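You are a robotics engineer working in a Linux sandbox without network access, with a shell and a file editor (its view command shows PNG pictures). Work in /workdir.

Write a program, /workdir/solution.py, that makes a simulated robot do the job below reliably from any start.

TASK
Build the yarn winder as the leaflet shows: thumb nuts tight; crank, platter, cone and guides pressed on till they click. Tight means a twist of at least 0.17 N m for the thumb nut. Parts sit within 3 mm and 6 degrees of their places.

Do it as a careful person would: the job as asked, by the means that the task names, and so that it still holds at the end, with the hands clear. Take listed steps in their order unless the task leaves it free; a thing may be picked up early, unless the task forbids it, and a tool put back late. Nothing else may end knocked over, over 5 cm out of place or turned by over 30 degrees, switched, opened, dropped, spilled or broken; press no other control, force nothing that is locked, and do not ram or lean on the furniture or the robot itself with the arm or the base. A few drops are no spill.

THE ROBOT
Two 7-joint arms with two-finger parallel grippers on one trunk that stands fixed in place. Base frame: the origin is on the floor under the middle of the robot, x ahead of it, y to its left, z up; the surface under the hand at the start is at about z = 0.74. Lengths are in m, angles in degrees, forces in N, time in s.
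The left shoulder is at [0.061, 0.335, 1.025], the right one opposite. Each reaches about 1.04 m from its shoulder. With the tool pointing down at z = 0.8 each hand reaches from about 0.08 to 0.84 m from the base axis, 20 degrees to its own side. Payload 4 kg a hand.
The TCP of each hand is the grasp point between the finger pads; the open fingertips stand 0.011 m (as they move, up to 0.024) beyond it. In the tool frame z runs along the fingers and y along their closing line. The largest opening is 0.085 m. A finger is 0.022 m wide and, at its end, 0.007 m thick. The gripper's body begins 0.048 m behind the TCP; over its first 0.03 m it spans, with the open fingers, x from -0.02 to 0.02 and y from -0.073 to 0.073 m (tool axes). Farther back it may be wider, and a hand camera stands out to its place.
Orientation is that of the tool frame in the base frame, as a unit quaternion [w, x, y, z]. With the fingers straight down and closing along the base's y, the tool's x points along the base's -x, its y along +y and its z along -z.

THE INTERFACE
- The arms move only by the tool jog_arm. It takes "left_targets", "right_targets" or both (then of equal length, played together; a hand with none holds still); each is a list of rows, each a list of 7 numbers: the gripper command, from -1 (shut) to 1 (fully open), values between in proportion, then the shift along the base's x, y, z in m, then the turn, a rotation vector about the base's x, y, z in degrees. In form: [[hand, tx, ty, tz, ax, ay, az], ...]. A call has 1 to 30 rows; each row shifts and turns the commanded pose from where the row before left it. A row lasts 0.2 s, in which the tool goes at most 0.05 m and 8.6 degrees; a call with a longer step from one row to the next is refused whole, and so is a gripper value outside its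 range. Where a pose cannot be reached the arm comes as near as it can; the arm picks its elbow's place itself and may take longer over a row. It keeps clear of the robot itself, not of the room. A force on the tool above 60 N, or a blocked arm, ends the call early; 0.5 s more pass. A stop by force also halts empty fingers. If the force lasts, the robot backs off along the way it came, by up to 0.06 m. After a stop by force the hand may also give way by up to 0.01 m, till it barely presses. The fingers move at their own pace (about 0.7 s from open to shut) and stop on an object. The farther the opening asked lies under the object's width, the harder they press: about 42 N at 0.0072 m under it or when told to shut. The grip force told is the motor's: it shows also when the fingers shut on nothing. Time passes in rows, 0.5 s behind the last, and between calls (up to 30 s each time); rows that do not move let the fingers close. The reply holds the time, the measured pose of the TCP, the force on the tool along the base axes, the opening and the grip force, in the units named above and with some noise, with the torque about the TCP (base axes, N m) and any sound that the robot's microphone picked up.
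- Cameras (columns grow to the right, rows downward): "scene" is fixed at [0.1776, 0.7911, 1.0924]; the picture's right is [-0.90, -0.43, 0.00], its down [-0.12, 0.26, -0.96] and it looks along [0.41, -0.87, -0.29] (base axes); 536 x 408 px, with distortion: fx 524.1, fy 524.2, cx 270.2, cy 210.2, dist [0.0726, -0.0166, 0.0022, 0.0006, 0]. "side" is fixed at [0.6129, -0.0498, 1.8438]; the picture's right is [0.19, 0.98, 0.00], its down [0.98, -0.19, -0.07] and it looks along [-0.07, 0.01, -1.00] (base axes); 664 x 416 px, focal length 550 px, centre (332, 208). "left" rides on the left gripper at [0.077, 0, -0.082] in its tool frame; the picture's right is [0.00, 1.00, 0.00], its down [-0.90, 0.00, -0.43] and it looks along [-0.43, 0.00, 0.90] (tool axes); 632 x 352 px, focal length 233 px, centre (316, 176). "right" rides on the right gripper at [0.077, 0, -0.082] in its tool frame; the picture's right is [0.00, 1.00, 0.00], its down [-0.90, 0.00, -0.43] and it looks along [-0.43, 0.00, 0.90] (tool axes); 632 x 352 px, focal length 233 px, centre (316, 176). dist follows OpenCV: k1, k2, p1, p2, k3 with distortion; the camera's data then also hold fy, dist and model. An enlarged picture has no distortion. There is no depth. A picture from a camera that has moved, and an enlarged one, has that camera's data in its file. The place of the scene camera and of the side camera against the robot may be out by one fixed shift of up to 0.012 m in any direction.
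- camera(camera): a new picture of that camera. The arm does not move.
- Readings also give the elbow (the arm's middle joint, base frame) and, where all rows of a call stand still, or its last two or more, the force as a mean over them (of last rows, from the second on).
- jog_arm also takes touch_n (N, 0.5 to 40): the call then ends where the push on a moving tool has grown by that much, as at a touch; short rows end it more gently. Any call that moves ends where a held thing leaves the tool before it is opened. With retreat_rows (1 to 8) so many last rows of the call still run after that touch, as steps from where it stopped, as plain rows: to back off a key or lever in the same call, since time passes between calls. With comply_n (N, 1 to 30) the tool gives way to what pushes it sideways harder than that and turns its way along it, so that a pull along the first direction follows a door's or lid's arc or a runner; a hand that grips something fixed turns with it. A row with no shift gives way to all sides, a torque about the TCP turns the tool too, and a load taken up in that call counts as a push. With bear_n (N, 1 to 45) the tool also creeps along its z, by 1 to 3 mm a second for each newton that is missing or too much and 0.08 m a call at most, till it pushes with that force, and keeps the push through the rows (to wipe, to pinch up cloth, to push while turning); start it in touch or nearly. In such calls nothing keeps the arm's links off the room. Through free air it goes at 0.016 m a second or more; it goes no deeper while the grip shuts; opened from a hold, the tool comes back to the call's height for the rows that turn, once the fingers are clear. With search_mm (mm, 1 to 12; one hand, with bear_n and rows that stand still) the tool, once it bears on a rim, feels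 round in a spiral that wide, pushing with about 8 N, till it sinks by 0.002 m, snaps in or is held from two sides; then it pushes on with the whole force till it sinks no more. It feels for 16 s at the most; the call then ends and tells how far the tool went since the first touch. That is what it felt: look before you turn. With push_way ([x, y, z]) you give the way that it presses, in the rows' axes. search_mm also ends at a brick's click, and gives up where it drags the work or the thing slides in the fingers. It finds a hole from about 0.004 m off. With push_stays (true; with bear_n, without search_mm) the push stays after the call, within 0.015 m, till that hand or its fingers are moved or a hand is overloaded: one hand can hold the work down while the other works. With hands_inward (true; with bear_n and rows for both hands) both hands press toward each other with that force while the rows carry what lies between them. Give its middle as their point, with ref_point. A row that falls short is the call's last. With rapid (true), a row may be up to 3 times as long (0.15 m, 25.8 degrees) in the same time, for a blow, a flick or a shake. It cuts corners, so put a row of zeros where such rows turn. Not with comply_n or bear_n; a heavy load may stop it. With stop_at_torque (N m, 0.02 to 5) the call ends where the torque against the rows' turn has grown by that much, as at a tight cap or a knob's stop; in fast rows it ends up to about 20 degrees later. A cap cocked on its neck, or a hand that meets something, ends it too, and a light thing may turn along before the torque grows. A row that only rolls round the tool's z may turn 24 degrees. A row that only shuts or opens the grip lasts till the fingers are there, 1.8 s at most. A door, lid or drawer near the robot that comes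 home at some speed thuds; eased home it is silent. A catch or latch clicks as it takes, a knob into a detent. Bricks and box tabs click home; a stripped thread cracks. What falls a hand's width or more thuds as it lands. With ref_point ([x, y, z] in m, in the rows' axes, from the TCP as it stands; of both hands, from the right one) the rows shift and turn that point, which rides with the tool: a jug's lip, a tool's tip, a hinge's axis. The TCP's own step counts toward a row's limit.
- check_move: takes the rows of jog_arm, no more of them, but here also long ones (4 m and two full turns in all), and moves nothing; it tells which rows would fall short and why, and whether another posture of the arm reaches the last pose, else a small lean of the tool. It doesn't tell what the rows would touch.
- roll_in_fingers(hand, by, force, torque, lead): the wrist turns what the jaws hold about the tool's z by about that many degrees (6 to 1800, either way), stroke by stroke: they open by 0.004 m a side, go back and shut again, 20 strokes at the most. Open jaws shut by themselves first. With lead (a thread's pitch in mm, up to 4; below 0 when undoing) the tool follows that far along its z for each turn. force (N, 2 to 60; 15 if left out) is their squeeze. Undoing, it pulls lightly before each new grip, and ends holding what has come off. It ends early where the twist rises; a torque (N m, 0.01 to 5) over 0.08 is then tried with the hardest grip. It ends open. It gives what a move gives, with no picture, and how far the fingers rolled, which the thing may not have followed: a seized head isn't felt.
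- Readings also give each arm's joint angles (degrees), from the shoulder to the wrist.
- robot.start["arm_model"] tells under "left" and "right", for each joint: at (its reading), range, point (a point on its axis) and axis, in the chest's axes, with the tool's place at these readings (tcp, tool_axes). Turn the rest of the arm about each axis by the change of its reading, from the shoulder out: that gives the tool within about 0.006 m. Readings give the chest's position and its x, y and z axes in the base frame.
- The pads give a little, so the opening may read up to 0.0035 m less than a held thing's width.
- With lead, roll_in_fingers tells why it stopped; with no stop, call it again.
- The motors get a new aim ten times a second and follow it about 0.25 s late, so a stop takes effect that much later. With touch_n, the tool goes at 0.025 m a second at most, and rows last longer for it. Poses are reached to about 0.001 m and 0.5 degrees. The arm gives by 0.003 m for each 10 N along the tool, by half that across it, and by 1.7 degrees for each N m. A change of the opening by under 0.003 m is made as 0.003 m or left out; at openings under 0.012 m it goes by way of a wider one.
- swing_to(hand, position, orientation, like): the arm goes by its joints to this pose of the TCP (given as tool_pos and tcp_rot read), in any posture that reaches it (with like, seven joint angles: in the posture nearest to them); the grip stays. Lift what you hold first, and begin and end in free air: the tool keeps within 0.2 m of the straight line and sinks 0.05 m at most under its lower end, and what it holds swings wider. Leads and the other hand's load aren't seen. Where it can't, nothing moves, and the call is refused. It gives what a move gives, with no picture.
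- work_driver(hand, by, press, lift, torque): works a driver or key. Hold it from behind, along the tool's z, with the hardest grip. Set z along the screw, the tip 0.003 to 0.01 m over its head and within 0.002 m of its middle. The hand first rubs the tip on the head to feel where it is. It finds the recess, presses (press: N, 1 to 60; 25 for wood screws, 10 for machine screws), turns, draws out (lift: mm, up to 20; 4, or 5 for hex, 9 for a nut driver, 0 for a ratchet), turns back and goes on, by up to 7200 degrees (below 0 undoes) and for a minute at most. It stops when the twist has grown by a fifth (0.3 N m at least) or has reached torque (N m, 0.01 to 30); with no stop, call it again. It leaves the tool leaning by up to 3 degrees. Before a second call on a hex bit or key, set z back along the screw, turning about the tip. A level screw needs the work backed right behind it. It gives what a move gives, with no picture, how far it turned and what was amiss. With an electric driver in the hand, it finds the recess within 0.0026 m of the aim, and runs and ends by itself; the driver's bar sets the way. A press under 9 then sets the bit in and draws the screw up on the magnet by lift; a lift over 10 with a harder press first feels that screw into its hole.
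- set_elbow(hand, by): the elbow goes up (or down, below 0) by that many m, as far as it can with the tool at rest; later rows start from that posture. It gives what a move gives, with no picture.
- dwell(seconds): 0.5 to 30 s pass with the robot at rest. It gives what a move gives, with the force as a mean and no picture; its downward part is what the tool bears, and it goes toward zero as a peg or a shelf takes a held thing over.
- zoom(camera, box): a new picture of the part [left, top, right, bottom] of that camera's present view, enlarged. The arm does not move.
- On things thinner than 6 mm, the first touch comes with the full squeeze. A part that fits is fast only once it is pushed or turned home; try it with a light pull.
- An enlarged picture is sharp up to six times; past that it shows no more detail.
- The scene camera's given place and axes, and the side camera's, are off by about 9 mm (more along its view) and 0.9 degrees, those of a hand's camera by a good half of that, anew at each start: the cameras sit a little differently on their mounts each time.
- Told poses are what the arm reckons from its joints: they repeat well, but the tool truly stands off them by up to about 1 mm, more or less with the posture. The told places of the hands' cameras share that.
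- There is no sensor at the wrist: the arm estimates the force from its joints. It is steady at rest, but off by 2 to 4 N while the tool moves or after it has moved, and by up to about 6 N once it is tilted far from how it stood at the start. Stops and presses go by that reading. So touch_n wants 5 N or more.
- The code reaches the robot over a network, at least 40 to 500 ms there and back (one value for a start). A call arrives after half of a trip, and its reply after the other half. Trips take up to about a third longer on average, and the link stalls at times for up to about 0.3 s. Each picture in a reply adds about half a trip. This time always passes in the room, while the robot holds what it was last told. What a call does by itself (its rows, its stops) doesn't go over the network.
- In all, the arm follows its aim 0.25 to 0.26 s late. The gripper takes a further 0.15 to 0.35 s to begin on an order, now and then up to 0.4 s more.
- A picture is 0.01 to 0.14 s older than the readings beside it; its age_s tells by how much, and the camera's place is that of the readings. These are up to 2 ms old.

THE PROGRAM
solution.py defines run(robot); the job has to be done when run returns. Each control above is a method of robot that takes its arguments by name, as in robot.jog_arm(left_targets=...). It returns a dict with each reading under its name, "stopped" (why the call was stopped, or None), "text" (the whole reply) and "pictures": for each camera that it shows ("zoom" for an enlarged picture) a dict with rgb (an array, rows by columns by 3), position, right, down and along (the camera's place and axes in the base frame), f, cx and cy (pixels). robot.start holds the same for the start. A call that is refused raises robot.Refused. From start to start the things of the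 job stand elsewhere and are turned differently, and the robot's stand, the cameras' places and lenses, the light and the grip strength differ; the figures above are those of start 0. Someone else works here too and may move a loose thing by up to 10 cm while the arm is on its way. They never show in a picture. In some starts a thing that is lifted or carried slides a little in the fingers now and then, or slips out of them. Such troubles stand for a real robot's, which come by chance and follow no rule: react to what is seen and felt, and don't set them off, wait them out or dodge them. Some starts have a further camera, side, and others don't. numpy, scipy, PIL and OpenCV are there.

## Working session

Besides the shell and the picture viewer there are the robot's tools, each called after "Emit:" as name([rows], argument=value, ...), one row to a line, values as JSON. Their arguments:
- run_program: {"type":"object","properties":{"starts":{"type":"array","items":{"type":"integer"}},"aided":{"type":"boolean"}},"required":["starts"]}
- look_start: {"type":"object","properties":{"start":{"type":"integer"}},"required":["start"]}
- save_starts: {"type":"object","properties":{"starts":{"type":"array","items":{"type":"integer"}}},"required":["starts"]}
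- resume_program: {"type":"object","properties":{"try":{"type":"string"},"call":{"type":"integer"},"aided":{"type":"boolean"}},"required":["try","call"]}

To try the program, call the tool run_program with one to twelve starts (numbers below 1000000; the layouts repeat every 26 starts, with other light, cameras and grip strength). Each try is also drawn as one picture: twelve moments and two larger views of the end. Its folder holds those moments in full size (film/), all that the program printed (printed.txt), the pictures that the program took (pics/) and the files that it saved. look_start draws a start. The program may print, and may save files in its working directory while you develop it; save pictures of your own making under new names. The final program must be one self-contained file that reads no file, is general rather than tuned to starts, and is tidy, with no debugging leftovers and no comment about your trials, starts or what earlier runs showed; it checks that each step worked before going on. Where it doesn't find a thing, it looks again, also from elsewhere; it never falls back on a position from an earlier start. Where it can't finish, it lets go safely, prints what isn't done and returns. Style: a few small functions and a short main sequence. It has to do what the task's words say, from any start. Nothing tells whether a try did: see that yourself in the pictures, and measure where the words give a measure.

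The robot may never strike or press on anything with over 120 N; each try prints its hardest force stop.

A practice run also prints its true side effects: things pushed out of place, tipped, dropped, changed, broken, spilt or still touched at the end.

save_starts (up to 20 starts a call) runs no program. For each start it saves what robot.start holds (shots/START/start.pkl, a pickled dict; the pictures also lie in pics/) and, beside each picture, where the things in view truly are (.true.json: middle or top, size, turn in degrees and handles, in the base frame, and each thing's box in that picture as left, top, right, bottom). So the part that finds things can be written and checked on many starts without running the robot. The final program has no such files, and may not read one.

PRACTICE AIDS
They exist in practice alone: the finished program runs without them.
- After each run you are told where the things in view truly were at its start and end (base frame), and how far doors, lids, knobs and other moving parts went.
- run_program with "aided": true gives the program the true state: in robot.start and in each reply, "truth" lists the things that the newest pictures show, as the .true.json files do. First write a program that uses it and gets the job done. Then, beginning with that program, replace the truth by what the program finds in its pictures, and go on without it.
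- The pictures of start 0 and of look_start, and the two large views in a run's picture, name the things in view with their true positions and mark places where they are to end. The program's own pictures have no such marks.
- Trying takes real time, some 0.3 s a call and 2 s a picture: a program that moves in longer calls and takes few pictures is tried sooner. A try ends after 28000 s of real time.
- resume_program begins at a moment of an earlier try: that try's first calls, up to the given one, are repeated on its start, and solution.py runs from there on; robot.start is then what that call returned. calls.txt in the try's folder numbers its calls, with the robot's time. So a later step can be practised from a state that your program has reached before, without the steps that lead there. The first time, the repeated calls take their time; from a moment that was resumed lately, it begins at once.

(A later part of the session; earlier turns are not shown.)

```bash
cd /workdir; cat src/30_vision.py src/40_hand.py src/50_calib.py
```

```text
# ---------------------------------------------------------------- seeing

class View:
    """A picture from a hand's camera, placed and balanced with what is known of that camera."""

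    def __init__(self, picture, hand, opening, masked=True):
        self.picture, self.hand, self.opening = picture, hand, opening
        self.told = inv(hand.bench) @ camera_pose(picture)
        self.pose = self.told @ hand.mount
        self.tool = self.told @ inv(hand.camera)
        self.f, self.centre = picture["f"], np.array([picture["cx"], picture["cy"]]) - 0.5
        self.size = np.array(picture["rgb"].shape[1::-1])
        self.rgb = self.cleaned(picture["rgb"])
        self.hsv = cv2.cvtColor(self.rgb, cv2.COLOR_RGB2HSV)
        self.fingers = self.silhouette(fingers(opening) * masked, self.tool)
        self.fingers = cv2.dilate(self.fingers, np.ones((int(self.f / 100) * 2 + 1,) * 2))
        self.masks = {}

    def cleaned(self, raw):
        """The picture in balanced colours, with highlights mended and the base's lettering painted over."""
        rgb = raw * self.hand.gain.astype(np.float32)
        rgb = cv2.GaussianBlur(np.where(raw > 248, rgb.max(2, keepdims=True), rgb), (0, 0), 0.7)
        letters = self.silhouette([LETTERING], np.eye(4)) & (rgb.min(2) > 0.7 * rgb.max(2))
        brush = np.ones((min(int(0.007 * self.scale(LETTERING.mean(0))), 30) * 2 + 1,) * 2)
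        return np.where(letters[..., None], cv2.morphologyEx(rgb, cv2.MORPH_CLOSE, brush), rgb)

    def renewed(self, masked=True):
        return View(self.picture, self.hand, self.opening, masked)

    def project(self, points):
        local = apply(inv(self.pose), points)
        return self.f * local[..., :2] / np.maximum(local[..., 2:], 0.01) + self.centre

    def at_height(self, pixel, z):
        ray = self.pose[:3, :3] @ np.append((pixel - self.centre) / self.f, 1)
        return self.pose[:3, 3] + ray * (z - self.pose[2, 3]) / ray[2]

    def scale(self, point):
        """Pixels a metre at this point."""
        return self.f / max(apply(inv(self.pose), point)[2], 0.01)

    def shows(self, pixels):
        """Which pixels are inside the picture and not behind the fingers."""
        inside = ((pixels > 3) & (pixels < self.size - 4)).all(-1)
        return inside & (read(self.fingers, pixels) == 0)

    def silhouette(self, solids, pose):
        image = np.zeros(self.size[::-1], np.uint8)
        for solid in solids:
            pixels = np.clip(self.project(apply(pose, solid)), -1e4, 1e4)
            cv2.fillConvexPoly(image, cv2.convexHull(np.round(16 * pixels).astype(np.int32)), 1, shift=4)
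        return image

    def mask(self, *colours):
        if colours not in self.masks:
            h, s, v = cv2.split(self.hsv)
            found = [((h - h0) % 360 <= h1 - h0) & (s >= s0) & (s <= s1) & (v >= v0) & (v <= v1)
                     for h0, h1, s0, s1, v0, v1 in colours]
            self.masks[colours] = (np.any(found, 0) & (self.fingers == 0)).astype(np.float32)
        return self.masks[colours]


def camera_pose(picture):
    axes = np.column_stack([picture[axis] for axis in ("right", "down", "along")])
    return frame(picture["position"], Rotation.from_matrix(axes).as_rotvec(degrees=True))


def read(image, pixels):
    columns, rows = np.moveaxis(np.round(np.clip(pixels, 0, np.array(image.shape[1::-1]) - 1)).astype(int), -1, 0)
    return image[rows, columns]


def rim(view, solid):
    """Points round a convex solid's silhouette, and the outward normals there in the picture."""
    pixels = view.project(solid)
    first = cv2.convexHull(pixels.astype(np.float32), returnPoints=False)[:, 0]
    second = np.roll(first, -1)
    sides = pixels[second] - pixels[first]
    lengths = norm(sides, axis=1) + 1e-9
    ends = np.cumsum(lengths)
    along = np.linspace(0, ends[-1], int(np.clip(ends[-1] / 3, 8, 300)), endpoint=False)
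    k = np.searchsorted(ends, along, side="right")
    share = ((ends[k] - along) / lengths[k])[:, None]
    return share * solid[first[k]] + (1 - share) * solid[second[k]], sides[k, ::-1] * (1, -1) / lengths[k, None]


def contour(view, pose, solids, others):
    """The points of the solids' common outline that the others don't cover, with their normals."""
    points, normals = map(np.vstack, zip(*[rim(view, apply(pose, solid)) for solid in solids]))
    outer = read(view.silhouette(solids + others, pose), view.project(points) + 1.6 * normals) == 0
    return points[outer], normals[outer]


def outline(view, part, pose, fine=True):
    """The visible points of a part's outline, faces and holes, with normals that point out of its material."""
    found = [contour(view, pose, part.detail if fine else part.body, part.flanks)]
    sight = apply(inv(pose), view.pose[:3, 3]) - part.middle
    if fine and abs(sight[2]) > 0.45 * norm(sight):
        side, sign = (part.top, 1) if sight[2] > 0 else (part.bottom, -1)
        for face in side.faces:
            nearer = [solid for solid in part.body if (sign * (solid - face[0][0]))[:, 2].max() > MM]
            found.append(contour(view, pose, face, nearer))
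        found += 2 * [(points, -normals) for points, normals in (rim(view, apply(pose, hole)) for hole in side.holes)]
    points, normals = map(np.vstack, zip(*found))
    shown = view.shows(view.project(points))
    return points[shown], normals[shown]


def edges(view, part, points, normals, reach):
    """The pixel within reach (m) of each outline point where the part's edge is, and how clear that edge is."""
    reach = max(reach * view.scale(points.mean(0)), 1.5)
    step = max(reach / 10, 0.5)
    n, pad = int(reach / step), 4
    offsets = step * np.arange(-n - pad, n + pad + 1)
    pixels = view.project(points)
    x, y = np.float32(pixels[:, None] + normals[:, None] * offsets[:, None]).transpose(2, 0, 1)
    colour, own = (cv2.remap(image, x, y, cv2.INTER_LINEAR, borderMode=cv2.BORDER_REPLICATE)
                   for image in (view.rgb, view.mask(*part.colours)))
    change = norm(np.gradient(colour, axis=1), axis=2) * 2
    span = np.arange(pad, pad + 2 * n + 1)
    ending = np.mean([own[:, span - k] - own[:, span + k] for k in range(1, pad + 1)], 0)
    clarity = change[:, span] / (change[:, span] + 25) * (0.3 + np.clip(ending, -0.2, 0.7))
    best = np.argmax(clarity * np.exp(-0.5 * (offsets[span] / reach) ** 2), 1)
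    index = np.arange(len(best))
    before, peak, after = (change[index, span[best] + k] for k in (-1, 0, 1))
    shift = offsets[span[best]] + step * np.clip(0.5 * (after - before) / np.maximum(2 * peak - before - after, 1e-3), -1, 1)
    found = pixels + normals * shift[:, None]
    return found, np.minimum(clarity[index, best] / 0.25, 1) * view.shows(found)


def refine(part, pose, views, reaches=(3, 2, 1.5, 1, 1), slack=(20, 30), fine=True):
    """Move a pose till the part's outline lies on the edges in the views. Slack is its doubt in mm and degrees."""
    guess, middle = pose, frame(part.middle)
    doubt = np.concatenate([np.broadcast_to(slack[0], 3) * MM, np.radians(np.broadcast_to(slack[1], 3))])
    for reach in MM * np.array(reaches):
        centred = pose @ middle
        rows = [np.diag(1 / doubt)]
        wanted = [np.concatenate([(guess @ middle - centred)[:3, 3], np.radians(turn_between(pose, guess))]) / doubt]
        for view in views:
            points, normals = outline(view, part, pose, fine)
            if len(points) < 8:
                continue
            found, weights = edges(view, part, points, normals, reach)
            pixels, scale = view.project(points), view.scale(centred[:3, 3])
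            miss = ((found - pixels) * normals).sum(1)
            slope = np.column_stack([normals, -((pixels - view.centre) * normals).sum(1) / view.f]) @ view.pose[:3, :3].T
            slope *= view.f / apply(inv(view.pose), points)[:, 2:]
            weights = np.sqrt(weights / (1 + (miss / max(reach * scale / 3, 0.6)) ** 2)) / 2
            rows.append(np.hstack([slope, np.cross(points - centred[:3, 3], slope)]) * weights[:, None])
            wanted.append(miss * weights)
        change = np.linalg.lstsq(np.vstack(rows), np.concatenate(wanted), rcond=None)[0]
        pose = nudged(centred, change[:3], np.degrees(change[3:])) @ inv(middle)
    return pose


def agreement(part, pose, views, fine=True):
    """The share of the part's visible outline that the views bear out; 0 if they hardly show it."""
    hits = []
    for view in views:
        points, normals = outline(view, part, pose, fine)
        if len(points) >= 8:
            found, weights = edges(view, part, points, normals, 1.5 * MM)
            near = norm(found - view.project(points), axis=1) < max(0.6 * MM * view.scale(points.mean(0)), 1.1)
            hits.extend(np.minimum(2 * weights, 1) * near)
    return np.sum(hits) / max(len(hits), 30)

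# ---------------------------------------------------------------- the arms

DOWN = pitch(180)
FULL_OPENING = 85
BASE_GUESS = (0.6, 0, 0.766)  # where the first look goes: ahead on the table
UPPER_ARM, FOREARM, WRIST_TO_TCP = 0.4208, 0.3143, 0.309


def fingertip(opening):
    """How far the fingertips stand beyond the TCP (mm); they swing back as they open."""
    return np.sqrt(57 ** 2 - (opening / 2 - 5.5) ** 2) - 33


def fingers(opening):
    """The pads and links of both fingers, in the tool's axes."""
    y, z = opening / 2, fingertip(opening)
    pad = [(y, z), (y + 7, z), (y + 13, z - 8), (y + 14, z - 38), (y, z - 38)]
    link = [(y, z - 37), (y + 29, z - 44), (y + 35, z - 56), (65 + y / 5, -80), (min(y, 14), -80), (min(y, 18), -58)]
    return [MM * np.array([(x, side * y, z) for x in (-width, width) for y, z in shape])
            for width, shape in ((11, pad), (15, link)) for side in (-1, 1)]


@cache
def hand_skin(opening):
    """Points on the fingers, the palm, the cameras and the wrist."""
    body = [block((-20, 20), (-35, 35), (-100, -48)), block((-53, 0), (-20, 20), (-120, -78)),
            block((50, 97), (-14, 14), (-115, -80)), block((0, 75), (-46, 46), (-165, -135))]
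    wrist = lathe((39, -95), (47, -350))
    solids = zip(fingers(opening) + body + [wrist], [5, 5] + [10] * 6 + [20])
    return np.vstack([skin(solid, spacing * MM) for solid, spacing in solids])


class Hand:
    """One arm with its gripper and camera. Its poses are in the bench's axes, which calibration puts on the base."""

    def __init__(self, robot, name):
        self.robot, self.name, self.reading = robot, name, robot.start
        self.side = 1 if name == "left" else -1
        self.signs = np.array([-self.side, 1, self.side, 1, self.side, 1, self.side])
        self.bench = frame(BASE_GUESS)
        self.wide = robot.start["pictures"][name]
        self.camera = inv(self.bench @ self.pose) @ camera_pose(self.wide)
        self.mount, self.gain = np.eye(4), np.ones(3)  # what calibration adds to the camera's told data
        self.grip, self.aim = 1.0, self.bench @ self.pose  # what the hand was last told, in the robot's axes
        self.load, self.hold = None, None  # the part in the fingers, and how it is held
        self.clicked = False

    def __getitem__(self, key):
        return self.reading[f"{self.name}_{key}"]

    @property
    def pose(self):
        turn = Rotation.from_quat(np.roll(self["tcp_rot"], -1)).as_rotvec(degrees=True)
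        return inv(self.bench) @ frame(self["tool_pos"], turn)

    @property
    def opening(self):
        return self["opening"] / MM

    @property
    def holding(self):
        return self.load is not None and self.opening > 0.4 * self.hold.width

    @property
    def shoulder(self):
        return inv(self.bench) @ frame((0.06, 0.33 * self.side, 1.025))

    def call(self, control, **arguments):
        try:
            self.reading = getattr(self.robot, control)(**arguments)
        except self.robot.Refused as refusal:
            raise Setback(f"{control} was refused: {refusal}") from None
        self.clicked |= any(sound in str(self.reading.get("heard")) for sound in ("snap", "click"))
        if self.reading["stopped"] or control == "roll_in_fingers" or "out of reach" in self.reading["text"]:
            self.aim = self.bench @ self.pose
        return self.reading["stopped"]

    def posture(self, poses):
        """The joint angles for a pose, or for a stack of them, with the elbow straight up."""
        poses = inv(self.shoulder) @ poses
        x, y, z = (poses[..., :3, 3] - WRIST_TO_TCP * poses[..., :3, 2]).T
        bend = np.arccos(np.clip((x * x + y * y + z * z - UPPER_ARM ** 2 - FOREARM ** 2) / (2 * UPPER_ARM * FOREARM), -1, 1))
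        lift = np.arctan2(np.hypot(x, y), z) - np.arctan2(FOREARM * np.sin(bend), UPPER_ARM + FOREARM * np.cos(bend))
        undone = Rotation.from_euler("YZ", -np.array([lift + bend, np.arctan2(y, x)]).T).as_matrix()
        across, closing, along = (undone @ poses[..., :3, :3]).T
        wrist = np.arctan2(along[1], along[0]), np.arccos(np.clip(along[2], -1, 1)), np.arctan2(-closing[2], across[2])
        return np.degrees([np.arctan2(y, x), lift, 0 * x, bend, *wrist]).T

    def pose_at(self, angles):
        a = angles
        elbow = self.shoulder @ spin(a[0]) @ pitch(a[1]) @ frame(UPPER_ARM * UP, a[2] * UP) @ pitch(a[3])
        return elbow @ frame(FOREARM * UP, a[4] * UP) @ pitch(a[5]) @ frame(WRIST_TO_TCP * UP, (a[6] + 180) * UP)

    def strain(self, poses):
        """0 for an easy pose; more across the middle, toward the joints' limits and a straight wrist; infinite beyond."""
        _, _, _, bend, twist, flex, roll = np.abs(self.posture(poses)).T
        excess = np.array([(45 - bend) / 29, (bend - 120) / 20, (twist - 70) / 70, (35 - flex) / 25, (flex - 97) / 15,
                           (roll - 125) / 35, (-self.side * poses[..., 1, 3] - 0.08) / 0.2])
        return np.where(excess.max(0) > 1, np.inf, np.sum(np.maximum(excess, 0) ** 2, 0) + (roll / 400) ** 2)

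    def lifted(self, pose, level):
        """The pose raised to this level, and drawn toward the shoulder as far as the arm's reach needs."""
        rise, inward = max(level - pose[2, 3], 0) * UP, (self.shoulder - pose)[:3, 3] * (1, 1, 0)
        poses = np.array([nudged(pose, rise + share * inward) for share in np.arange(0, 0.3, 0.015)])
        _, _, _, bend, _, flex, _ = self.posture(poses).T
        return poses[np.argmax((bend > 14) & (flex < 114))]

    def swing(self, start, end):
        """Go from one posture to another through free air: by the joints or, if that is refused, in small steps."""
        aim = self.bench @ self.pose_at(end)
        orientation = np.roll(Rotation.from_matrix(aim[:3, :3]).as_quat(), 1)
        try:
            stopped = self.call("swing_to", hand=self.name, position=aim[:3, 3].tolist(), orientation=orientation.tolist(),
                                like=(end * self.signs).tolist())
        except Setback:
            stopped = self.jog(*map(self.pose_at, np.linspace(start, end, 7)[1:]), stride=0.02)
        if stopped:
            raise Setback(f"the {self.name} arm was stopped: {stopped}")
        self.aim = aim

    def jog(self, *path, stride=0.03, pause=0, **options):
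        """Move along straight lines through the poses. Returns why the arm stopped early, if it did."""
        rows, aims = [], [self.aim] + [self.bench @ pose for pose in path]
        for start, end in zip(aims, aims[1:]):
            shift, turn = (end - start)[:3, 3], turn_between(start, end)
            count = int(max(norm(shift) / stride, norm(turn) / 8)) + 1
            rows += [[self.grip, *(shift / count).tolist(), *(turn / count).tolist()]] * count
        rows += [[self.grip] + [0.0] * 6] * pause
        for k in range(0, len(rows), 30):
            if self.call("jog_arm", **{f"{self.name}_targets": rows[k:k + 30]}, **options):
                return self.reading["stopped"]
        self.aim = aims[-1]

    def move(self, *path, **options):
        """A jog that is to meet nothing."""
        if self.jog(*path, **options):
            raise Setback(f"the {self.name} arm was stopped: {self.reading['stopped']}")

    def open_to(self, opening):
        self.grip = float(np.clip(2 * opening / FULL_OPENING - 1, -1, 1))
        self.jog(pause=2)

    def view(self, point=None, radius=None):
        """A picture; with a point, enlarged so that it shows that radius round it."""
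        if point is None:
            return View(self.robot.camera(camera=self.name)["pictures"][self.name], self, self.opening)
        size = np.array(self.wide["rgb"].shape[1::-1])
        x, y, z = apply(inv(self.pose @ self.camera @ self.mount), point)
        centre = self.wide["f"] * np.array([x, y]) / z + (self.wide["cx"], self.wide["cy"])
        half = size / 2 * np.clip(2 * self.wide["f"] * radius * norm([x, y, z]) / z ** 2 / size[1], 0.2, 1)
        corner = np.clip(centre - half, 0, size - 2 * half)
        box = np.round([*corner, *(corner + 2 * half)]).astype(int).tolist()
        return View(self.robot.zoom(camera=self.name, box=box)["pictures"]["zoom"], self, self.opening)

    def aimed(self, point, distance, roll, lean):
        """The pose from which the camera sees a point clear of the fingers. Lean is away from the shoulder."""
        pose = spin(heading(point - self.shoulder[:3, 3])) @ pitch(-lean) @ spin(roll) @ DOWN
        return frame(point - apply(pose @ self.camera, distance * np.array([0, -0.17, 0.985]))) @ pose
# ---------------------------------------------------------------- calibration

PADS = Part("pads", [BLACK], [block((-9.6, 9.6), (42.45 * side, 50.7 * side), (-27, 10.27)) for side in (-1, 1)],
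            flanks=[block((-6, 12), (44 * side, 60 * side), (-40, 2)) for side in (-1, 1)])


def spot_base(view):
    """The base's pose from a bright oblong with a dark surround in a plan of the picture, or None."""
    cell, size = 4 * MM, 260
    plan_pose = frame(view.at_height(view.centre, 0)) @ frame(cell * np.array([-size / 2, -size / 2, 0]))
    cells = np.dstack([*np.indices((size, size)), np.zeros((size, size))])
    plan = read(view.rgb.min(2), view.project(apply(plan_pose, cell * cells))).astype(np.float32)
    across = cell * (cells[:80, :80] - (39.5, 39.5, 0))
    found = []
    for angle in range(-90, 90, 3):
        beyond = (np.abs(apply(spin(-angle), across))[..., :2] - (0.06, 0.14)).max(2)
        inner, border = beyond < 0, (beyond >= 0) & (beyond < 0.015)
        contrast = cv2.filter2D(plan, -1, np.float32(inner / inner.sum() - border / border.sum()))
        i, j = np.unravel_index(contrast.argmax(), contrast.shape)
        found.append((contrast.max(), angle, plan_pose @ frame(cell * np.array([i - 0.5, j - 0.5, 0])) @ spin(angle)))
    pose = max(found, key=lambda item: item[:2])[2]
    balance(view.hand, [view], pose)
    view = view.renewed()
    pose = refine(BASE, pose, [view], (8, 6, 4, 3, 2, 2))
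    holes = np.array([hole.mean(0) for hole in BASE.top.holes])
    pose = min(pose, pose @ spin(180), key=lambda p: read(view.rgb, view.project(apply(p, holes))).sum())
    return frame(pose[:3, 3]) @ spin(heading(pose[:, 0])) if agreement(BASE, pose, [view]) > 0.6 else None


def balance(hand, views, base_pose=np.eye(4)):
    """Set a camera's white balance by the board beside the base."""
    grid = np.array(list(product(np.linspace(-0.1, 0.1, 21), np.linspace(0.16, 0.3, 8), [BOARD_Z])))
    points = apply(base_pose, np.vstack([grid, grid * (1, -1, 1)]))
    colours = np.vstack([read(v.picture["rgb"], v.project(points))[v.shows(v.project(points))] for v in views])
    if len(colours) > 20:
        hand.gain = BOARD_RGB / np.maximum(np.median(colours, 0), 1)


def spot_pads(hand, views):
    """Shift a camera's place till the drawn pads cover the dark shapes that stay the same in all its views."""
    view = views[0].renewed(masked=False)
    brightest = cv2.GaussianBlur(np.max([v.hsv[..., 2] for v in views], 0), (0, 0), 1.5)
    points, normals = outline(view, PADS, view.tool)
    shifts = MM * np.array(list(product(np.arange(-12, 12.1, 1.5), repeat=3)))
    pixels = view.project(points - (shifts @ view.pose[:3, :3].T)[:, None])
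    contrast = np.log(read(brightest, pixels + 2 * normals) / (read(brightest, pixels - 2 * normals) + 1) + 0.1)
    hand.mount = hand.mount @ frame(shifts[contrast.sum(1).argmax()])


def calibrate(hand, views):
    """Find how the camera sits on its mount, and where the bench is, from the open fingers and the base in several views."""
    balance(hand, views)
    spot_pads(hand, views)
    for reach in (5, 3, 2, 1.5, 1):
        seen = []
        for view in views:
            bare, view = view.renewed(masked=False), view.renewed()
            own = refine(BASE, np.eye(4), [view], (14, 10, 6, 3), (10, 2)) if reach > 3 else np.eye(4)
            for picture, part, pose in ((view, BASE, own), (bare, PADS, view.tool)):
                points, normals = outline(picture, part, pose)
                if len(points) >= 8:
                    found = edges(picture, part, points, normals, reach * MM * (0.6 if part is PADS else 1))
                    seen.append((view, part, apply(inv(pose), points), normals, *found))

        def changes(x):
            return frame(x[:3] * MM, x[3:6]), frame(x[6:9] * MM, x[9] * UP)

        def misses(x):
            mount, bench = changes(x)
            rows = [0.02 * x]
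            for view, part, points, normals, found, weights in seen:
                view.pose = view.told @ hand.mount @ mount
                pixels = view.project(apply(view.tool if part is PADS else bench, points))
                rows.append(((pixels - found) * normals).sum(1) * weights)
            return np.concatenate(rows)

        mount, bench = changes(least_squares(misses, np.zeros(10), loss="soft_l1", f_scale=0.3).x)
        hand.mount, hand.bench = hand.mount @ mount, hand.bench @ bench
    return [view.renewed() for view in views]
```

```bash
cd /workdir; cat src/65_plan.py src/70_bench.py
```

```text
# ---------------------------------------------------------------- choosing a hold

STAND_OFF = 0.05  # how far the hand stands back before and after a hold
SPREAD = 13  # by how much (mm) the fingers open wider than what they take


@dataclass
class Hold:
    """A way to take a part: the tool's pose in the part's axes."""
    pose: np.ndarray
    width: float
    cost: float = 0

    @property
    def spread(self):
        return min(self.width + SPREAD, FULL_OPENING)


def backed(tool, distance=STAND_OFF):
    return tool @ frame(-distance * UP)


def raised(pose, height):
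    return frame(height * UP) @ pose


@cache
def holds(part):
    """The holds that pinch a part along one of its grips and touch it nowhere else, the firmest first."""
    found, own = [], [Hull(solid) for solid in part.body]
    for rank, grip in enumerate(part.grips):
        tip = fingertip(grip.width)
        line = MM * np.array([(*grip.at, z) for z in np.arange(*grip.heights, 0.5)])
        for angle, lean, depth, offset in product(grip.spins, range(-180, 180, 10), (0, 1, 2, 4, 6, 9, 13), (0, -4, 4, -8, 8)):
            pose = frame(line.mean(0)) @ spin(angle) @ pitch(lean) @ DOWN @ place(offset, 0, depth - tip)
            x, _, z = apply(inv(pose), line).T / MM
            covered = np.sum((np.abs(x) < 10) & (z < tip - 1) & (z > tip - 36))
            if covered >= 6 and clearance(apply(pose, hand_skin(grip.width + 5)), own, 2 * MM) > 1.5 * MM:
                slant = min(abs(lean) / 50, (lean / 50) ** 2) + (depth < 4) * abs(lean) / 60
                found.append(Hold(pose, grip.width, 0.6 * rank + slant + abs(offset) / 10 + 2 * max(1 - covered / min(len(line), 44), 0)))
    return sorted(found, key=lambda hold: hold.cost)


def room(tool, hold, obstacles):
    """The hand's clearance in a hold, and on its way there."""
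    stages = ((0, hold.width), (0, hold.spread), (0.015, hold.spread), (0.03, hold.spread), (STAND_OFF, FULL_OPENING))
    least = 8 * MM
    for back, opening in stages:
        if least > 0:
            least = clearance(apply(backed(tool, back), hand_skin(opening)), obstacles, least)
    return least


def easiest(hand, options, hold, obstacles, limit=np.inf):
    """Of pairs of a cost and a part's pose, the one that the hand holds most easily, with its whole cost; under a limit."""
    if not options:
        return limit, None
    costs, poses = map(np.array, zip(*options))
    tools = poses @ hold.pose
    lean, skew = np.arccos(np.clip(-tools[:, 2, 2], -1, 1)) / (np.pi / 2), np.abs(tools[:, 2, 1])
    costs = np.where((lean < 1.07) & (skew < 0.6), costs + lean ** 2 + skew ** 2, np.inf)
    if costs.min() < limit:
        costs += np.maximum(hand.strain(tools), hand.strain(raised(backed(tools), 0.03)))
    best = (limit, None)
    for k in np.argsort(costs):
        if costs[k] >= best[0]:
            break
        clear = room(tools[k], hold, obstacles) / MM
        cost = costs[k] + (8 - clear) / 8 + max(3 - clear, 0)
        if clear > 1.5 and cost < best[0]:
            best = (cost, poses[k])
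    return best


def spun(part, pose):
    """The poses that look the same as this one, as options."""
    count = part.teeth or (24 if part.round else 1)
    return [(0, pose @ spin(360 * k / count)) for k in range(count)]


def failures(part, tool):
    """How often the fingers have failed to take the part from about this pose."""
    return sum(norm((tool - before)[:3, 3]) < 10 * MM and norm(tool - before) < 0.6 for _, before in part.misses)


def plan(part, goals, hands, obstacles):
    """The hand, the part's pose and the hold with which it is best taken to one of the goals; None if there is no way."""
    best, found = 30, None
    poses = [pose for _, pose in spun(part, raised(part.pose, np.clip(sunk(part, part.pose), 0, 2 * MM)))]
    for hold, hand in product(holds(part), hands):
        limit = best - hold.cost
        if limit > 0:
            starts = [(3 * failures(part, pose @ hold.pose), pose) for pose in poses]
            taking, start = easiest(hand, starts, hold, obstacles, limit)
            putting, goal = easiest(hand, goals, hold, obstacles, limit - taking) if start is not None else (0, None)
            if goal is not None:
                best, found = hold.cost + taking + putting, (hand, start, hold)
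    return found


def openness(point, obstacles):
    """How much room, up to 35 mm, is left round a part's place over this point of the board or table."""
    standing = [hull for hull in obstacles if hull.high[2] > BOARD_Z + MM]
    return clearance(np.append(point[:2], BOARD_Z) + lathe((35, 5), (15, 5)), standing, 0.035)


def stopovers(part, obstacles):
    """Poses on the two freest spots of the board in which a part can be left; the handier for the next hold, the cheaper."""
    standing = [hull for hull in obstacles if hull.high[2] > BOARD_Z + MM]
    rests, options = [(tilt(rest) / 25, rest) for rest in part.stands], []
    for side in (1, -1):
        spots = [np.array([x, side * y, BOARD_Z]) for y in (0.24, 0.21, 0.27, 0.3) for x in (0, -0.03, 0.03, -0.06, 0.06)]
        spot = max(spots, key=lambda point: openness(point, obstacles))
        as_it_lies = pitch(tilt(part.pose)) if part.round else frame(-part.pose[:3, 3]) @ part.pose
        ways = rests + [(20, as_it_lies)] * bool(abs(abs(part.pose[1, 3]) - 0.25) > 0.06 or abs(part.pose[0, 3]) > 0.07)
        for (cost, rest), angle, half in product(ways, range(0, 360, 15), (90, 270) if part.round else (0,)):
            turn = spin(angle) @ rest @ spin(half)
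            pose = frame(spot - np.append(apply(turn, part.middle)[:2], apply(turn, part.corners)[:, 2].min())) @ turn
            awkward = abs(wrapped(heading(turn[:, 2]) - 125 * side)) / 50 if tilt(rest) > 60 else 0
            if clearance(apply(pose, part.skin), standing) > 8 * MM:
                options += [(cost + awkward, pose), (cost + awkward + 3, raised(pose, 3 * MM))]
    return options


def upright(point, opening, angle):
    """The tool's pose with the fingers straight down and their tips at this point."""
    return frame(point + fingertip(opening) * MM * UP) @ spin(angle) @ DOWN


def slides(part, fixed, obstacles):
    """The level shifts that bring a part out into the open past the fixed obstacles, as options."""
    points, middle = apply(part.pose, part.skin), apply(part.pose, part.middle)
    for angle in range(0, 360, 15):
        for distance in np.arange(0.01, 0.25, 0.01):
            shift = apply(spin(angle), (distance, 0, 0))
            if clearance(points + shift + MM * UP, fixed) < -2.5 * MM or abs((middle + shift)[0] + 0.03) > 0.2:
                break
            if distance > 0.025 and openness(middle + shift, fixed) > 0:
                yield distance / 0.05 + 3 * (openness(middle + shift, obstacles) < 0), shift
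                break


def plan_shove(part, hands, fixed, obstacles):
    """The hand, the first pose of its shut fingers and the shift with which a part is best pushed free; None if none."""
    own, points = [Hull(apply(part.pose, solid)) for solid in part.body], hand_skin(0)
    middle, best, found = apply(part.pose, part.middle), 30, None
    for lift, aside, lean, turn, (cost, shift) in product((2, 6, 12, 18, 26), (0, 6, -6, 12, -12), (0, 12, 24), range(0, 360, 90),
                                                          slides(part, fixed, obstacles)):
        way, cost = spin(heading(shift)), cost + abs(aside) / 6 + lift / 10 + lean / 24
        if cost < best:
            tool = frame(middle + apply(way, (0, aside * MM, 0))) @ pitch(-lean) @ way @ upright(0, 0, turn)
            tool = raised(tool, support(middle) + lift * MM - apply(tool, points)[:, 2].min())
            tools = [nudged(tool, apply(way, (-back, 0, 0))) for back in np.arange(part.radius + 0.03, 0, -3 * MM)]
            gaps = np.array([clearance(apply(tool, points), own, 5 * MM) for tool in tools])
            first = tools[np.argmax(gaps < 4 * MM) - 1]
            path = np.array([nudged(first, share * shift) for share in np.linspace(0, 1, 25)])
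            hand = min(hands, key=lambda hand: hand.strain(path).max())
            cost += hand.strain(path).max() + 5 * (clearance(apply(first, points), obstacles) < MM)
            if cost < best and gaps.min() < -2 * MM and all(clearance(apply(tool, points), fixed) > MM for tool in path):
                best, found = cost, (hand, first, shift)
    return found


# ---------------------------------------------------------------- moving about and looking

class Bench:
    """The two hands and what is known of the parts."""

    def __init__(self, robot):
        self.hands = [Hand(robot, name) for name in ("left", "right")]
        self.parts = kit()
        self.working = self.hands[1]  # the hand that moved last; it is parked before the other one starts
        self.leaflet = Hull(LEAFLET * (1, 1.4, 1))  # wider than it is, till it has been seen
        self.surveys = 0

    def others(self, but):
        return [part for part in self.parts if part.pose is not None and part is not but]

    def obstacles(self, but=None, loose=True):
        parts = [part for part in self.others(but) if loose or part.done]
        return FIXTURES + [self.leaflet] + [Hull(apply(part.pose, solid)) for part in parts for solid in part.body]

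    def travel(self, hand, goal):
        """Rise as far as the way needs, swing over and come down at the goal."""
        if self.working is not hand:
            self.park()
        self.working = hand
        points = hand_skin(FULL_OPENING)
        if hand.load:
            points = np.vstack([hand_skin(hand.hold.width), apply(inv(hand.hold.pose), hand.load.skin)])
        obstacles, here = self.obstacles(but=hand.load), hand.pose
        drift = hand["joint angles"] * hand.signs - hand.posture(here)
        for level in min(here[2, 3], goal[2, 3]) + np.arange(0, 0.4, 0.01):
            start, end = hand.lifted(here, level), hand.lifted(goal, level)
            way = np.linspace(hand.posture(start) + drift, hand.posture(end), 25)
            if all(clearance(apply(hand.pose_at(angles), points), obstacles) > 0.02 for angles in way):
                break
        else:
            raise Setback("no clear way was found")
        if level > here[2, 3]:
            hand.move(start)
        stops = np.linspace(way[0], way[-1], 2 + int(np.abs(way[-1] - way[0])[:6].max() / 45))
        for leg in zip(stops, stops[1:]):
            hand.swing(*leg)
        if norm(end - goal) > MM:
            hand.move(goal, stride=0.02)

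    def park(self):
        hand = self.working
        self.travel(hand, hand.shoulder @ frame((0.3, 0.16 * hand.side, 0.05)) @ spin(180) @ DOWN)

    def look(self, hand, point, distance, roll, radius=None):
        """A view of a point from about this distance; with a radius, enlarged."""
        obstacles = self.obstacles()
        for back, lean, share in product((0, 0.05, 0.1), (12, 25, 38), (1, 0.5, 0)):
            pose = hand.aimed(np.array(point), distance + back, 180 + share * roll, lean)
            if hand.strain(pose) < 1.2 and clearance(apply(pose, hand_skin(FULL_OPENING)), obstacles) > 0.025:
                self.travel(hand, pose)
                hand.call("dwell", seconds=0.5)
                return hand.view(point, radius) if radius else hand.view()
        raise Setback("no place was found to look from")

    def find_base(self):
        """Put the bench's axes on the base."""
        for (y, roll), hand in product(((0, -50), (0.15, 50), (-0.15, 0), (0.3, -30), (-0.3, 30)), self.hands):
            pose = spot_base(self.look(hand, (0, y, 0), 0.42, roll))
            if pose is not None:
                for each in self.hands:
                    each.bench = each.bench @ pose
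                return
        raise Setback("the winder's base was not found")

    def calibrate(self, hand):
        return calibrate(hand, [self.look(hand, (0, 0, 0), *stop) for stop in ((0.3, -70), (0.27, 0), (0.3, 70))])

    def survey(self, hand):
        """Wide views of this hand's half of the bench, from other places each time."""
        x, turn = ((0.03, 0), (-0.06, -40), (0.09, 30))[self.surveys % 3]
        stops = ((0, 40),) * (self.surveys > 0) + ((0.15, 0), (0.33, 70), (0.42, 0))
        return [self.look(hand, (x, y * hand.side, 0), 0.34, (roll + turn) * hand.side) for y, roll in stops]

    def find_parts(self, views=()):
        """Look over the whole bench and find every loose part, those with a known place first."""
        views = list(views)
        for hand in sorted(self.hands, key=lambda hand: hand is not self.working):
            views += self.survey(hand)
        if not self.surveys:
            self.leaflet = spot_leaflet(views)
        self.surveys += 1
        loose = [part for part in self.parts if not part.done]
        for part in sorted(loose, key=lambda part: part.pose is None):
            found = search(part, views, self.others(part), self.obstacles(part), 0.45)
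            part.pose = part.pose if found is None else found
        for first, twin in zip(loose, loose[1:]):
            if np.array_equal(first.corners, twin.corners):
                first.pose, twin.pose = sorted((first.pose, twin.pose),
                                               key=lambda pose: np.inf if pose is None else apart(first, pose, first.seat))

    def locate(self, part):
        """Measure a part's pose in two close views; where it isn't, look over the whole bench."""
        for _ in range(5):
            if part.pose is None:
                self.find_parts()
            if part.pose is not None:
                middle = apply(part.pose, part.middle)
                hand = self.hands[int(middle[1] < 0)]
                turn = (0, 35, -35)[len(part.misses) % 3]
                views = [self.look(hand, middle, 0.25, roll + turn, part.radius + 0.03) for roll in (-50, 50)]
                found = search(part, views, self.others(part), self.obstacles(part), 0.5)
                part.misses += [(part.pose, part.pose)] * 2 * (found is None)
                part.pose = found
            if part.pose is not None:
                return
        raise Failure(f"the {part.name} was not found")
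```

```bash
cd /workdir; cat src/80_work.py src/90_main.py
```

```text
# ---------------------------------------------------------------- taking and putting

HOVER = 8 * MM  # how far above its pin or hole a part waits for the last look
TOUCH = 8  # N


def close_look(hand, part, pose):
    return hand.view(apply(pose, part.middle), part.radius + 12 * MM)


def follow(part, guesses, view, slack):
    """Refine the guesses, the likeliest first, till the view bears one out. Returns the best; None if none is good."""
    best, found = 0.6 - 0.02 * min(len(part.misses), 5), None
    for guess, turn in product(guesses, (0, 180 / part.teeth) if part.teeth else (0,)):
        pose = refine(part, guess @ spin(turn), [view], (4, 3, 2, 1.5, 1, 1), slack)
        score = agreement(part, pose, [view])
        if score > best:
            best, found = score, pose
        if best > 0.8:
            break
    note('follow', part.name, found, best)
    return found


def confirm(hand, part, pose):
    """Make sure by a close look that the part is about at this pose, and note where exactly."""
    shifts = sorted(product((0, -5, 5), (0, -5, 5), (0, -4, 4)), key=norm)
    guesses = (nudged(pose, MM * np.array(shift)) for shift in shifts)
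    note('confirm', pose)
    found = follow(part, guesses, close_look(hand, part, pose), (5, LEVEL if tilt(pose) < 1 else 5))
    part.pose = pose if found is None else found
    if found is None:
        raise Setback(f"the {part.name} is not where it should be")


def gauge(hand):
    """Measure how the load sits in the fingers. Returns how far it had shifted."""
    part, before = hand.load, inv(hand.hold.pose)
    if not hand.holding:
        raise Setback(f"the {part.name} is not in the fingers")
    view = close_look(hand, part, hand.pose @ before)
    view.pose = hand.camera @ hand.mount
    slips = sorted(product((0, -5, 5), (0, 5, -5, 10), (0, -5, 5, -10, 10)), key=norm)
    note('gauge', before)
    held = follow(part, (place(x, 0, z) @ pitch(2 * turn) @ before for x, z, turn in slips), view, (5, 5))
    if held is None:
        raise Setback(f"the {part.name} does not sit in the fingers as it should")
    hand.hold = replace(hand.hold, pose=inv(held))
    return apart(part, before, held)


def pinch(bench, part, hand, pose, hold):
    """Check from close by that the part lies at this pose, then close the fingers on it."""
    part.misses.append((pose, pose @ hold.pose))
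    bench.travel(hand, backed(pose @ hold.pose))
    hand.move(pause=1)
    confirm(hand, part, pose)
    tool = part.pose @ hold.pose
    if room(tool, hold, bench.obstacles(but=part)) < -MM:
        raise Setback(f"the {part.name} needs another hold")
    hand.open_to(hold.spread)
    hand.move(backed(tool, 0.03), pause=1)
    if hand.jog(tool, stride=0.003, touch_n=TOUCH) and norm((hand.pose - tool)[:3, 3]) > 2.5 * MM:
        raise Setback(f"the fingers met something on their way to the {part.name}")
    hand.open_to(0)
    if abs(hand.opening - hold.width) > 6:
        hand.open_to(hold.spread)
        raise Setback(f"the fingers did not close on the {part.name}")
    part.misses.clear()
    hand.load, hand.hold = part, replace(hold, pose=inv(part.pose) @ hand.pose)


def take(bench, part, hand, pose, hold):
    pinch(bench, part, hand, pose, hold)
    hand.move(raised(hand.pose, STAND_OFF), stride=0.01, pause=1)
    gauge(hand)


def carry(bench, hand, goals, height):
    """Bring the load to this height over the easiest of the goals, and return that goal."""
    goal = easiest(hand, goals, hand.hold, bench.obstacles(but=hand.load))[1]
    if goal is None:
        raise Setback(f"the {hand.load.name} cannot be put down as it is held")
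    bench.travel(hand, raised(goal @ hand.hold.pose, height + 0.025))
    hand.move(raised(goal @ hand.hold.pose, height), stride=0.01, pause=2)
    return goal


def lower(hand, goal, height):
    """Feel the way down from this height over the goal. Returns how far above it the load stopped."""
    tool = goal @ hand.hold.pose
    hand.move(raised(tool, height), stride=0.003, pause=1)
    hand.jog(raised(tool, -3 * MM), stride=0.0015, touch_n=TOUCH)
    if not hand.holding:
        raise Setback(f"the {hand.load.name} is not in the fingers")
    note('short', (hand.pose - tool)[2, 3] / MM)
    return (hand.pose - tool)[2, 3]


def let_go(hand):
    """Open the fingers and draw back."""
    hand.load.pose, hand.load = hand.pose @ inv(hand.hold.pose), None
    hand.open_to(hand.hold.spread)
    hand.move(backed(hand.pose), stride=0.015)
    hand.open_to(FULL_OPENING)


def set_down(bench, hand):
    """Leave the load on a free spot of the board or, failing that, where it was taken from."""
    part = hand.load
    goal = carry(bench, hand, stopovers(part, bench.obstacles(but=part)) + [(30, part.pose)], 0.02)
    lower(hand, goal, 0.02)
    let_go(hand)


def shove(bench, part):
    """Push a part that the fingers can't get round out into the open."""
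    way = plan_shove(part, bench.hands, bench.obstacles(but=part, loose=False), bench.obstacles(but=part))
    if way is None:
        raise Setback(f"the {part.name} can be neither taken nor pushed free")
    hand, first, shift = way
    note('shove', part.name, hand.name, first, shift)
    bench.travel(hand, raised(first, 0.09))
    hand.open_to(0)
    hand.jog(first, stride=0.004, touch_n=TOUCH)
    hand.jog(nudged(hand.pose, shift), stride=0.005, touch_n=20)
    part.pose = nudged(part.pose, (hand.pose - first)[:3, 3] * (1, 1, 0))
    hand.move(nudged(hand.pose, -0.004 * shift / norm(shift)), raised(hand.pose, 0.09), stride=0.015)
    hand.open_to(FULL_OPENING)
    bench.find_parts()


def fetch(bench, part, goals):
    """Get the part into a hand that can put it at one of the goals, if need be by way of free spots."""
    for _ in range(4):
        obstacles = bench.obstacles(but=part)
        direct = plan(part, goals, bench.hands, obstacles)
        way = direct or plan(part, stopovers(part, obstacles), bench.hands, obstacles)
        if way is None:
            shove(bench, part)
        else:
            note('plan', part.name, 'direct' if direct else 'stopover', way[0].name, way[2].width, way[2].pose, way[2].cost)
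            take(bench, part, *way)
            if direct:
                return way[0]
            set_down(bench, way[0])
        bench.locate(part)
    raise Setback(f"no hold was found for the {part.name}")


# ---------------------------------------------------------------- assembling

TORQUE = 0.3  # N m, with a margin over the 0.17 that counts as tight


def is_crank(part):
    return part.name == "crank"


def seats(bench, part):
    """The poses in which the part may go on, as options. A gear's teeth must fall between the idler's."""
    idler = bench.parts[0]
    if part.teeth and part is not idler:
        toward = heading((part.seat - idler.pose)[:, 3])
        phase = (180 - idler.teeth * (toward - heading(idler.pose[:, 0]))) / part.teeth
        return spun(part, part.seat @ spin(toward + 180 - phase))
    if is_crank(part):
        return [(abs(angle) / 400, part.seat @ spin(angle)) for angle in range(-165, 181, 15)]
    return spun(part, part.seat)


def askew(part):
    """By how many degrees the part has to turn to point as in the leaflet."""
    return wrapped(heading(part.seat[:, 0]) - heading(part.pose[:, 0]))


def off_seat(part):
    """How far the part is from its seat, however the crank points."""
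    return apart(part, part.pose, part.seat @ spin(-askew(part)) if is_crank(part) else part.seat)


def sight_base(hand):
    """Put the hand's bench axes on the base as it is seen from here, which takes out the arm's own error."""
    view = hand.view()
    base = refine(BASE, np.eye(4), [view], (6, 4, 3, 2, 1.5, 1), (2, 0.3))
    note('base', base, agreement(BASE, base, [view]))
    if agreement(BASE, base, [view]) > 0.6:
        hand.bench = hand.bench @ frame(base[:3, 3]) @ spin(heading(base[:, 0]))


def insert(bench, hand, goals):
    """Put the load on its pin or into its hole, feeling round for it if it doesn't go on at once."""
    part = hand.load
    for _ in range(3):
        goal = carry(bench, hand, goals, part.lead_in + HOVER)
        if gauge(hand) < 4 * MM:
            break
    sight_base(hand)
    ring = [(0, 0)] + [(radius, angle) for radius in (1.3, 2.6) for angle in range(0, 360, int(78 / radius))]
    for radius, angle in ring:
        aim = nudged(goal, apply(spin(angle), (radius * MM, 0, 0)))
        short = lower(hand, aim, part.lead_in + HOVER / 2)
        for _ in range(3 if part.teeth else 0):
            if part.play < short < 13 * MM:
                aim = aim @ spin(100 / part.teeth)
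                short = lower(hand, aim, 13 * MM)
        if short < part.play:
            return
        hand.move(raised(hand.pose, part.lead_in + HOVER / 2 - short), stride=0.003)
    raise Setback(f"the {part.name} does not go on")


def press(hand):
    """Push straight down, harder each time, till a click is heard."""
    start = hand.pose
    for force, stride in ((20, 0.001), (32, 0.001), (40, 0.002)):
        if not hand.clicked:
            hand.jog(raised(start, -29 * stride), stride=stride, touch_n=force)
    return hand.clicked


def put_on(bench, part):
    """Fetch a part and leave it on its seat; with the fingers upright, one that clicks is pressed home at once."""
    goals = seats(bench, part)
    hand = fetch(bench, part, goals)
    hand.clicked = False
    insert(bench, hand, goals)
    if part.fastening == "snap" and not is_crank(part) and tilt(hand.pose @ DOWN) < 35:
        press(hand)
    part.fast = part.fastening == "snap" and hand.clicked
    let_go(hand)
    confirm(hand, part, part.pose)


def reach_down(bench, hand, point, opening):
    """Bring the fingertips to 10 mm over a point, turned so that they have ease and room. Returns the pose at the point."""
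    obstacles = bench.obstacles()
    tool = min((upright(point, opening, angle) for angle in range(0, 360, 15)),
               key=lambda pose: hand.strain(pose) - 100 * clearance(apply(raised(pose, 0.01), hand_skin(opening)), obstacles))
    bench.travel(hand, raised(tool, STAND_OFF))
    hand.open_to(opening)
    hand.move(raised(tool, 0.01), stride=0.01, pause=1)
    return tool


def tighten(bench, hand, nut):
    """Run a thumb nut down its stud till it resists with the torque twice running."""
    point, opening, resisted = nut.seat[:3, 3] + 9.5 * MM * UP, nut.grips[0].width + 11, 0
    reach_down(bench, hand, point + 6 * MM * UP, opening)
    for _ in range(8):
        hand.jog(upright(point, opening, heading(-hand.pose[:, 0])), stride=0.003, touch_n=TOUCH)
        stopped = hand.call("roll_in_fingers", hand=hand.name, by=1800, lead=1, torque=TORQUE)
        resisted = resisted + 1 if "torque asked" in str(stopped) else 0
        hand.open_to(opening)
        if resisted == 2:
            break
    nut.fast = resisted == 2
    hand.move(raised(hand.pose, STAND_OFF), stride=0.015)
    hand.open_to(FULL_OPENING)


def swivel(bench, hand, crank):
    """Take the crank by its hub as it sits on the shaft, turn it as the leaflet shows and press it home."""
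    def way(hold):
        return np.array([nudged(crank.pose @ hold.pose, turn=angle * UP) for angle in np.linspace(0, askew(crank), 10)])

    hubs = [Hold(upright(8 * MM * UP, 24, angle), 24) for angle in (0, 180)]
    pinch(bench, crank, hand, crank.pose, min(hubs, key=lambda hold: hand.strain(way(hold)).max()))
    hand.clicked = False
    hand.move(*way(hand.hold)[1:], pause=2)
    crank.fast = press(hand)
    let_go(hand)


def click_home(bench, hand, part):
    """Press a part that sits loosely on its seat with the shut fingertips."""
    top = part.corners[norm(part.corners[:, :2], axis=1) < 0.02, 2].max()
    tool = reach_down(bench, hand, apply(part.pose, top * UP), 0)
    hand.clicked = False
    hand.jog(raised(tool, -5 * MM), stride=0.0015, touch_n=TOUCH)
    part.fast = press(hand)
    hand.move(raised(tool, STAND_OFF), stride=0.015)
    hand.open_to(FULL_OPENING)


def install(bench, part):
    """One attempt at a step of the leaflet, from wherever the part is."""
    bench.locate(part)
    if off_seat(part) > part.play + MM:
        put_on(bench, part)
    if off_seat(part) > part.play + 2 * MM:
        raise Setback(f"the {part.name} is not on its seat")
    if part.fastening and not part.fast:
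        fasten = tighten if part.fastening == "thread" else swivel if is_crank(part) else click_home
        fasten(bench, bench.working, part)
        confirm(bench.working, part, part.seat)
        if not part.fast or off_seat(part) > 4 * MM:
            raise Setback(f"the {part.name} is not fast")
    part.done = True


# ---------------------------------------------------------------- the job

def come_clear(bench):
    """Get the fingers empty, open and away from the work."""
    hand = bench.working
    if hand.holding:
        hand.jog(hand.lifted(hand.pose, hand.pose[2, 3] + 0.03), stride=0.01)
        with suppress(Setback):
            set_down(bench, hand)
    if hand.holding:
        hand.jog(raised(hand.pose, TABLE_Z - hand.pose[2, 3]), stride=0.005, touch_n=TOUCH)
        let_go(hand)
    if hand.load:
        hand.load.pose, hand.load = None, None
    if hand.pose[2, 3] < 0.2:
        hand.jog(backed(hand.pose, 0.03), stride=0.01)
    hand.open_to(FULL_OPENING)


def persist(bench, step, *arguments):
    """Try a step till it works, coming clear after each setback."""
    for attempt in range(10):
        try:
            if attempt:
                come_clear(bench)
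            return step(bench, *arguments)
        except Setback as setback:
            print(f"Setback: {setback}.")
    raise Failure("there were too many setbacks")


def get_bearings(bench):
    bench.find_base()
    bench.find_parts([view for hand in bench.hands for view in bench.calibrate(hand)])


def withdraw(bench):
    come_clear(bench)
    bench.park()


def run(robot):
    bench = Bench(robot)
    try:
        persist(bench, get_bearings)
        for part in bench.parts:
            persist(bench, install, part)
        print("The yarn winder is built.")
    except Failure as failure:
        print(f"Stopping, as {failure}. Not done:", ", ".join(part.name for part in bench.parts if not part.done))
    with suppress(Failure):
        persist(bench, withdraw)
```

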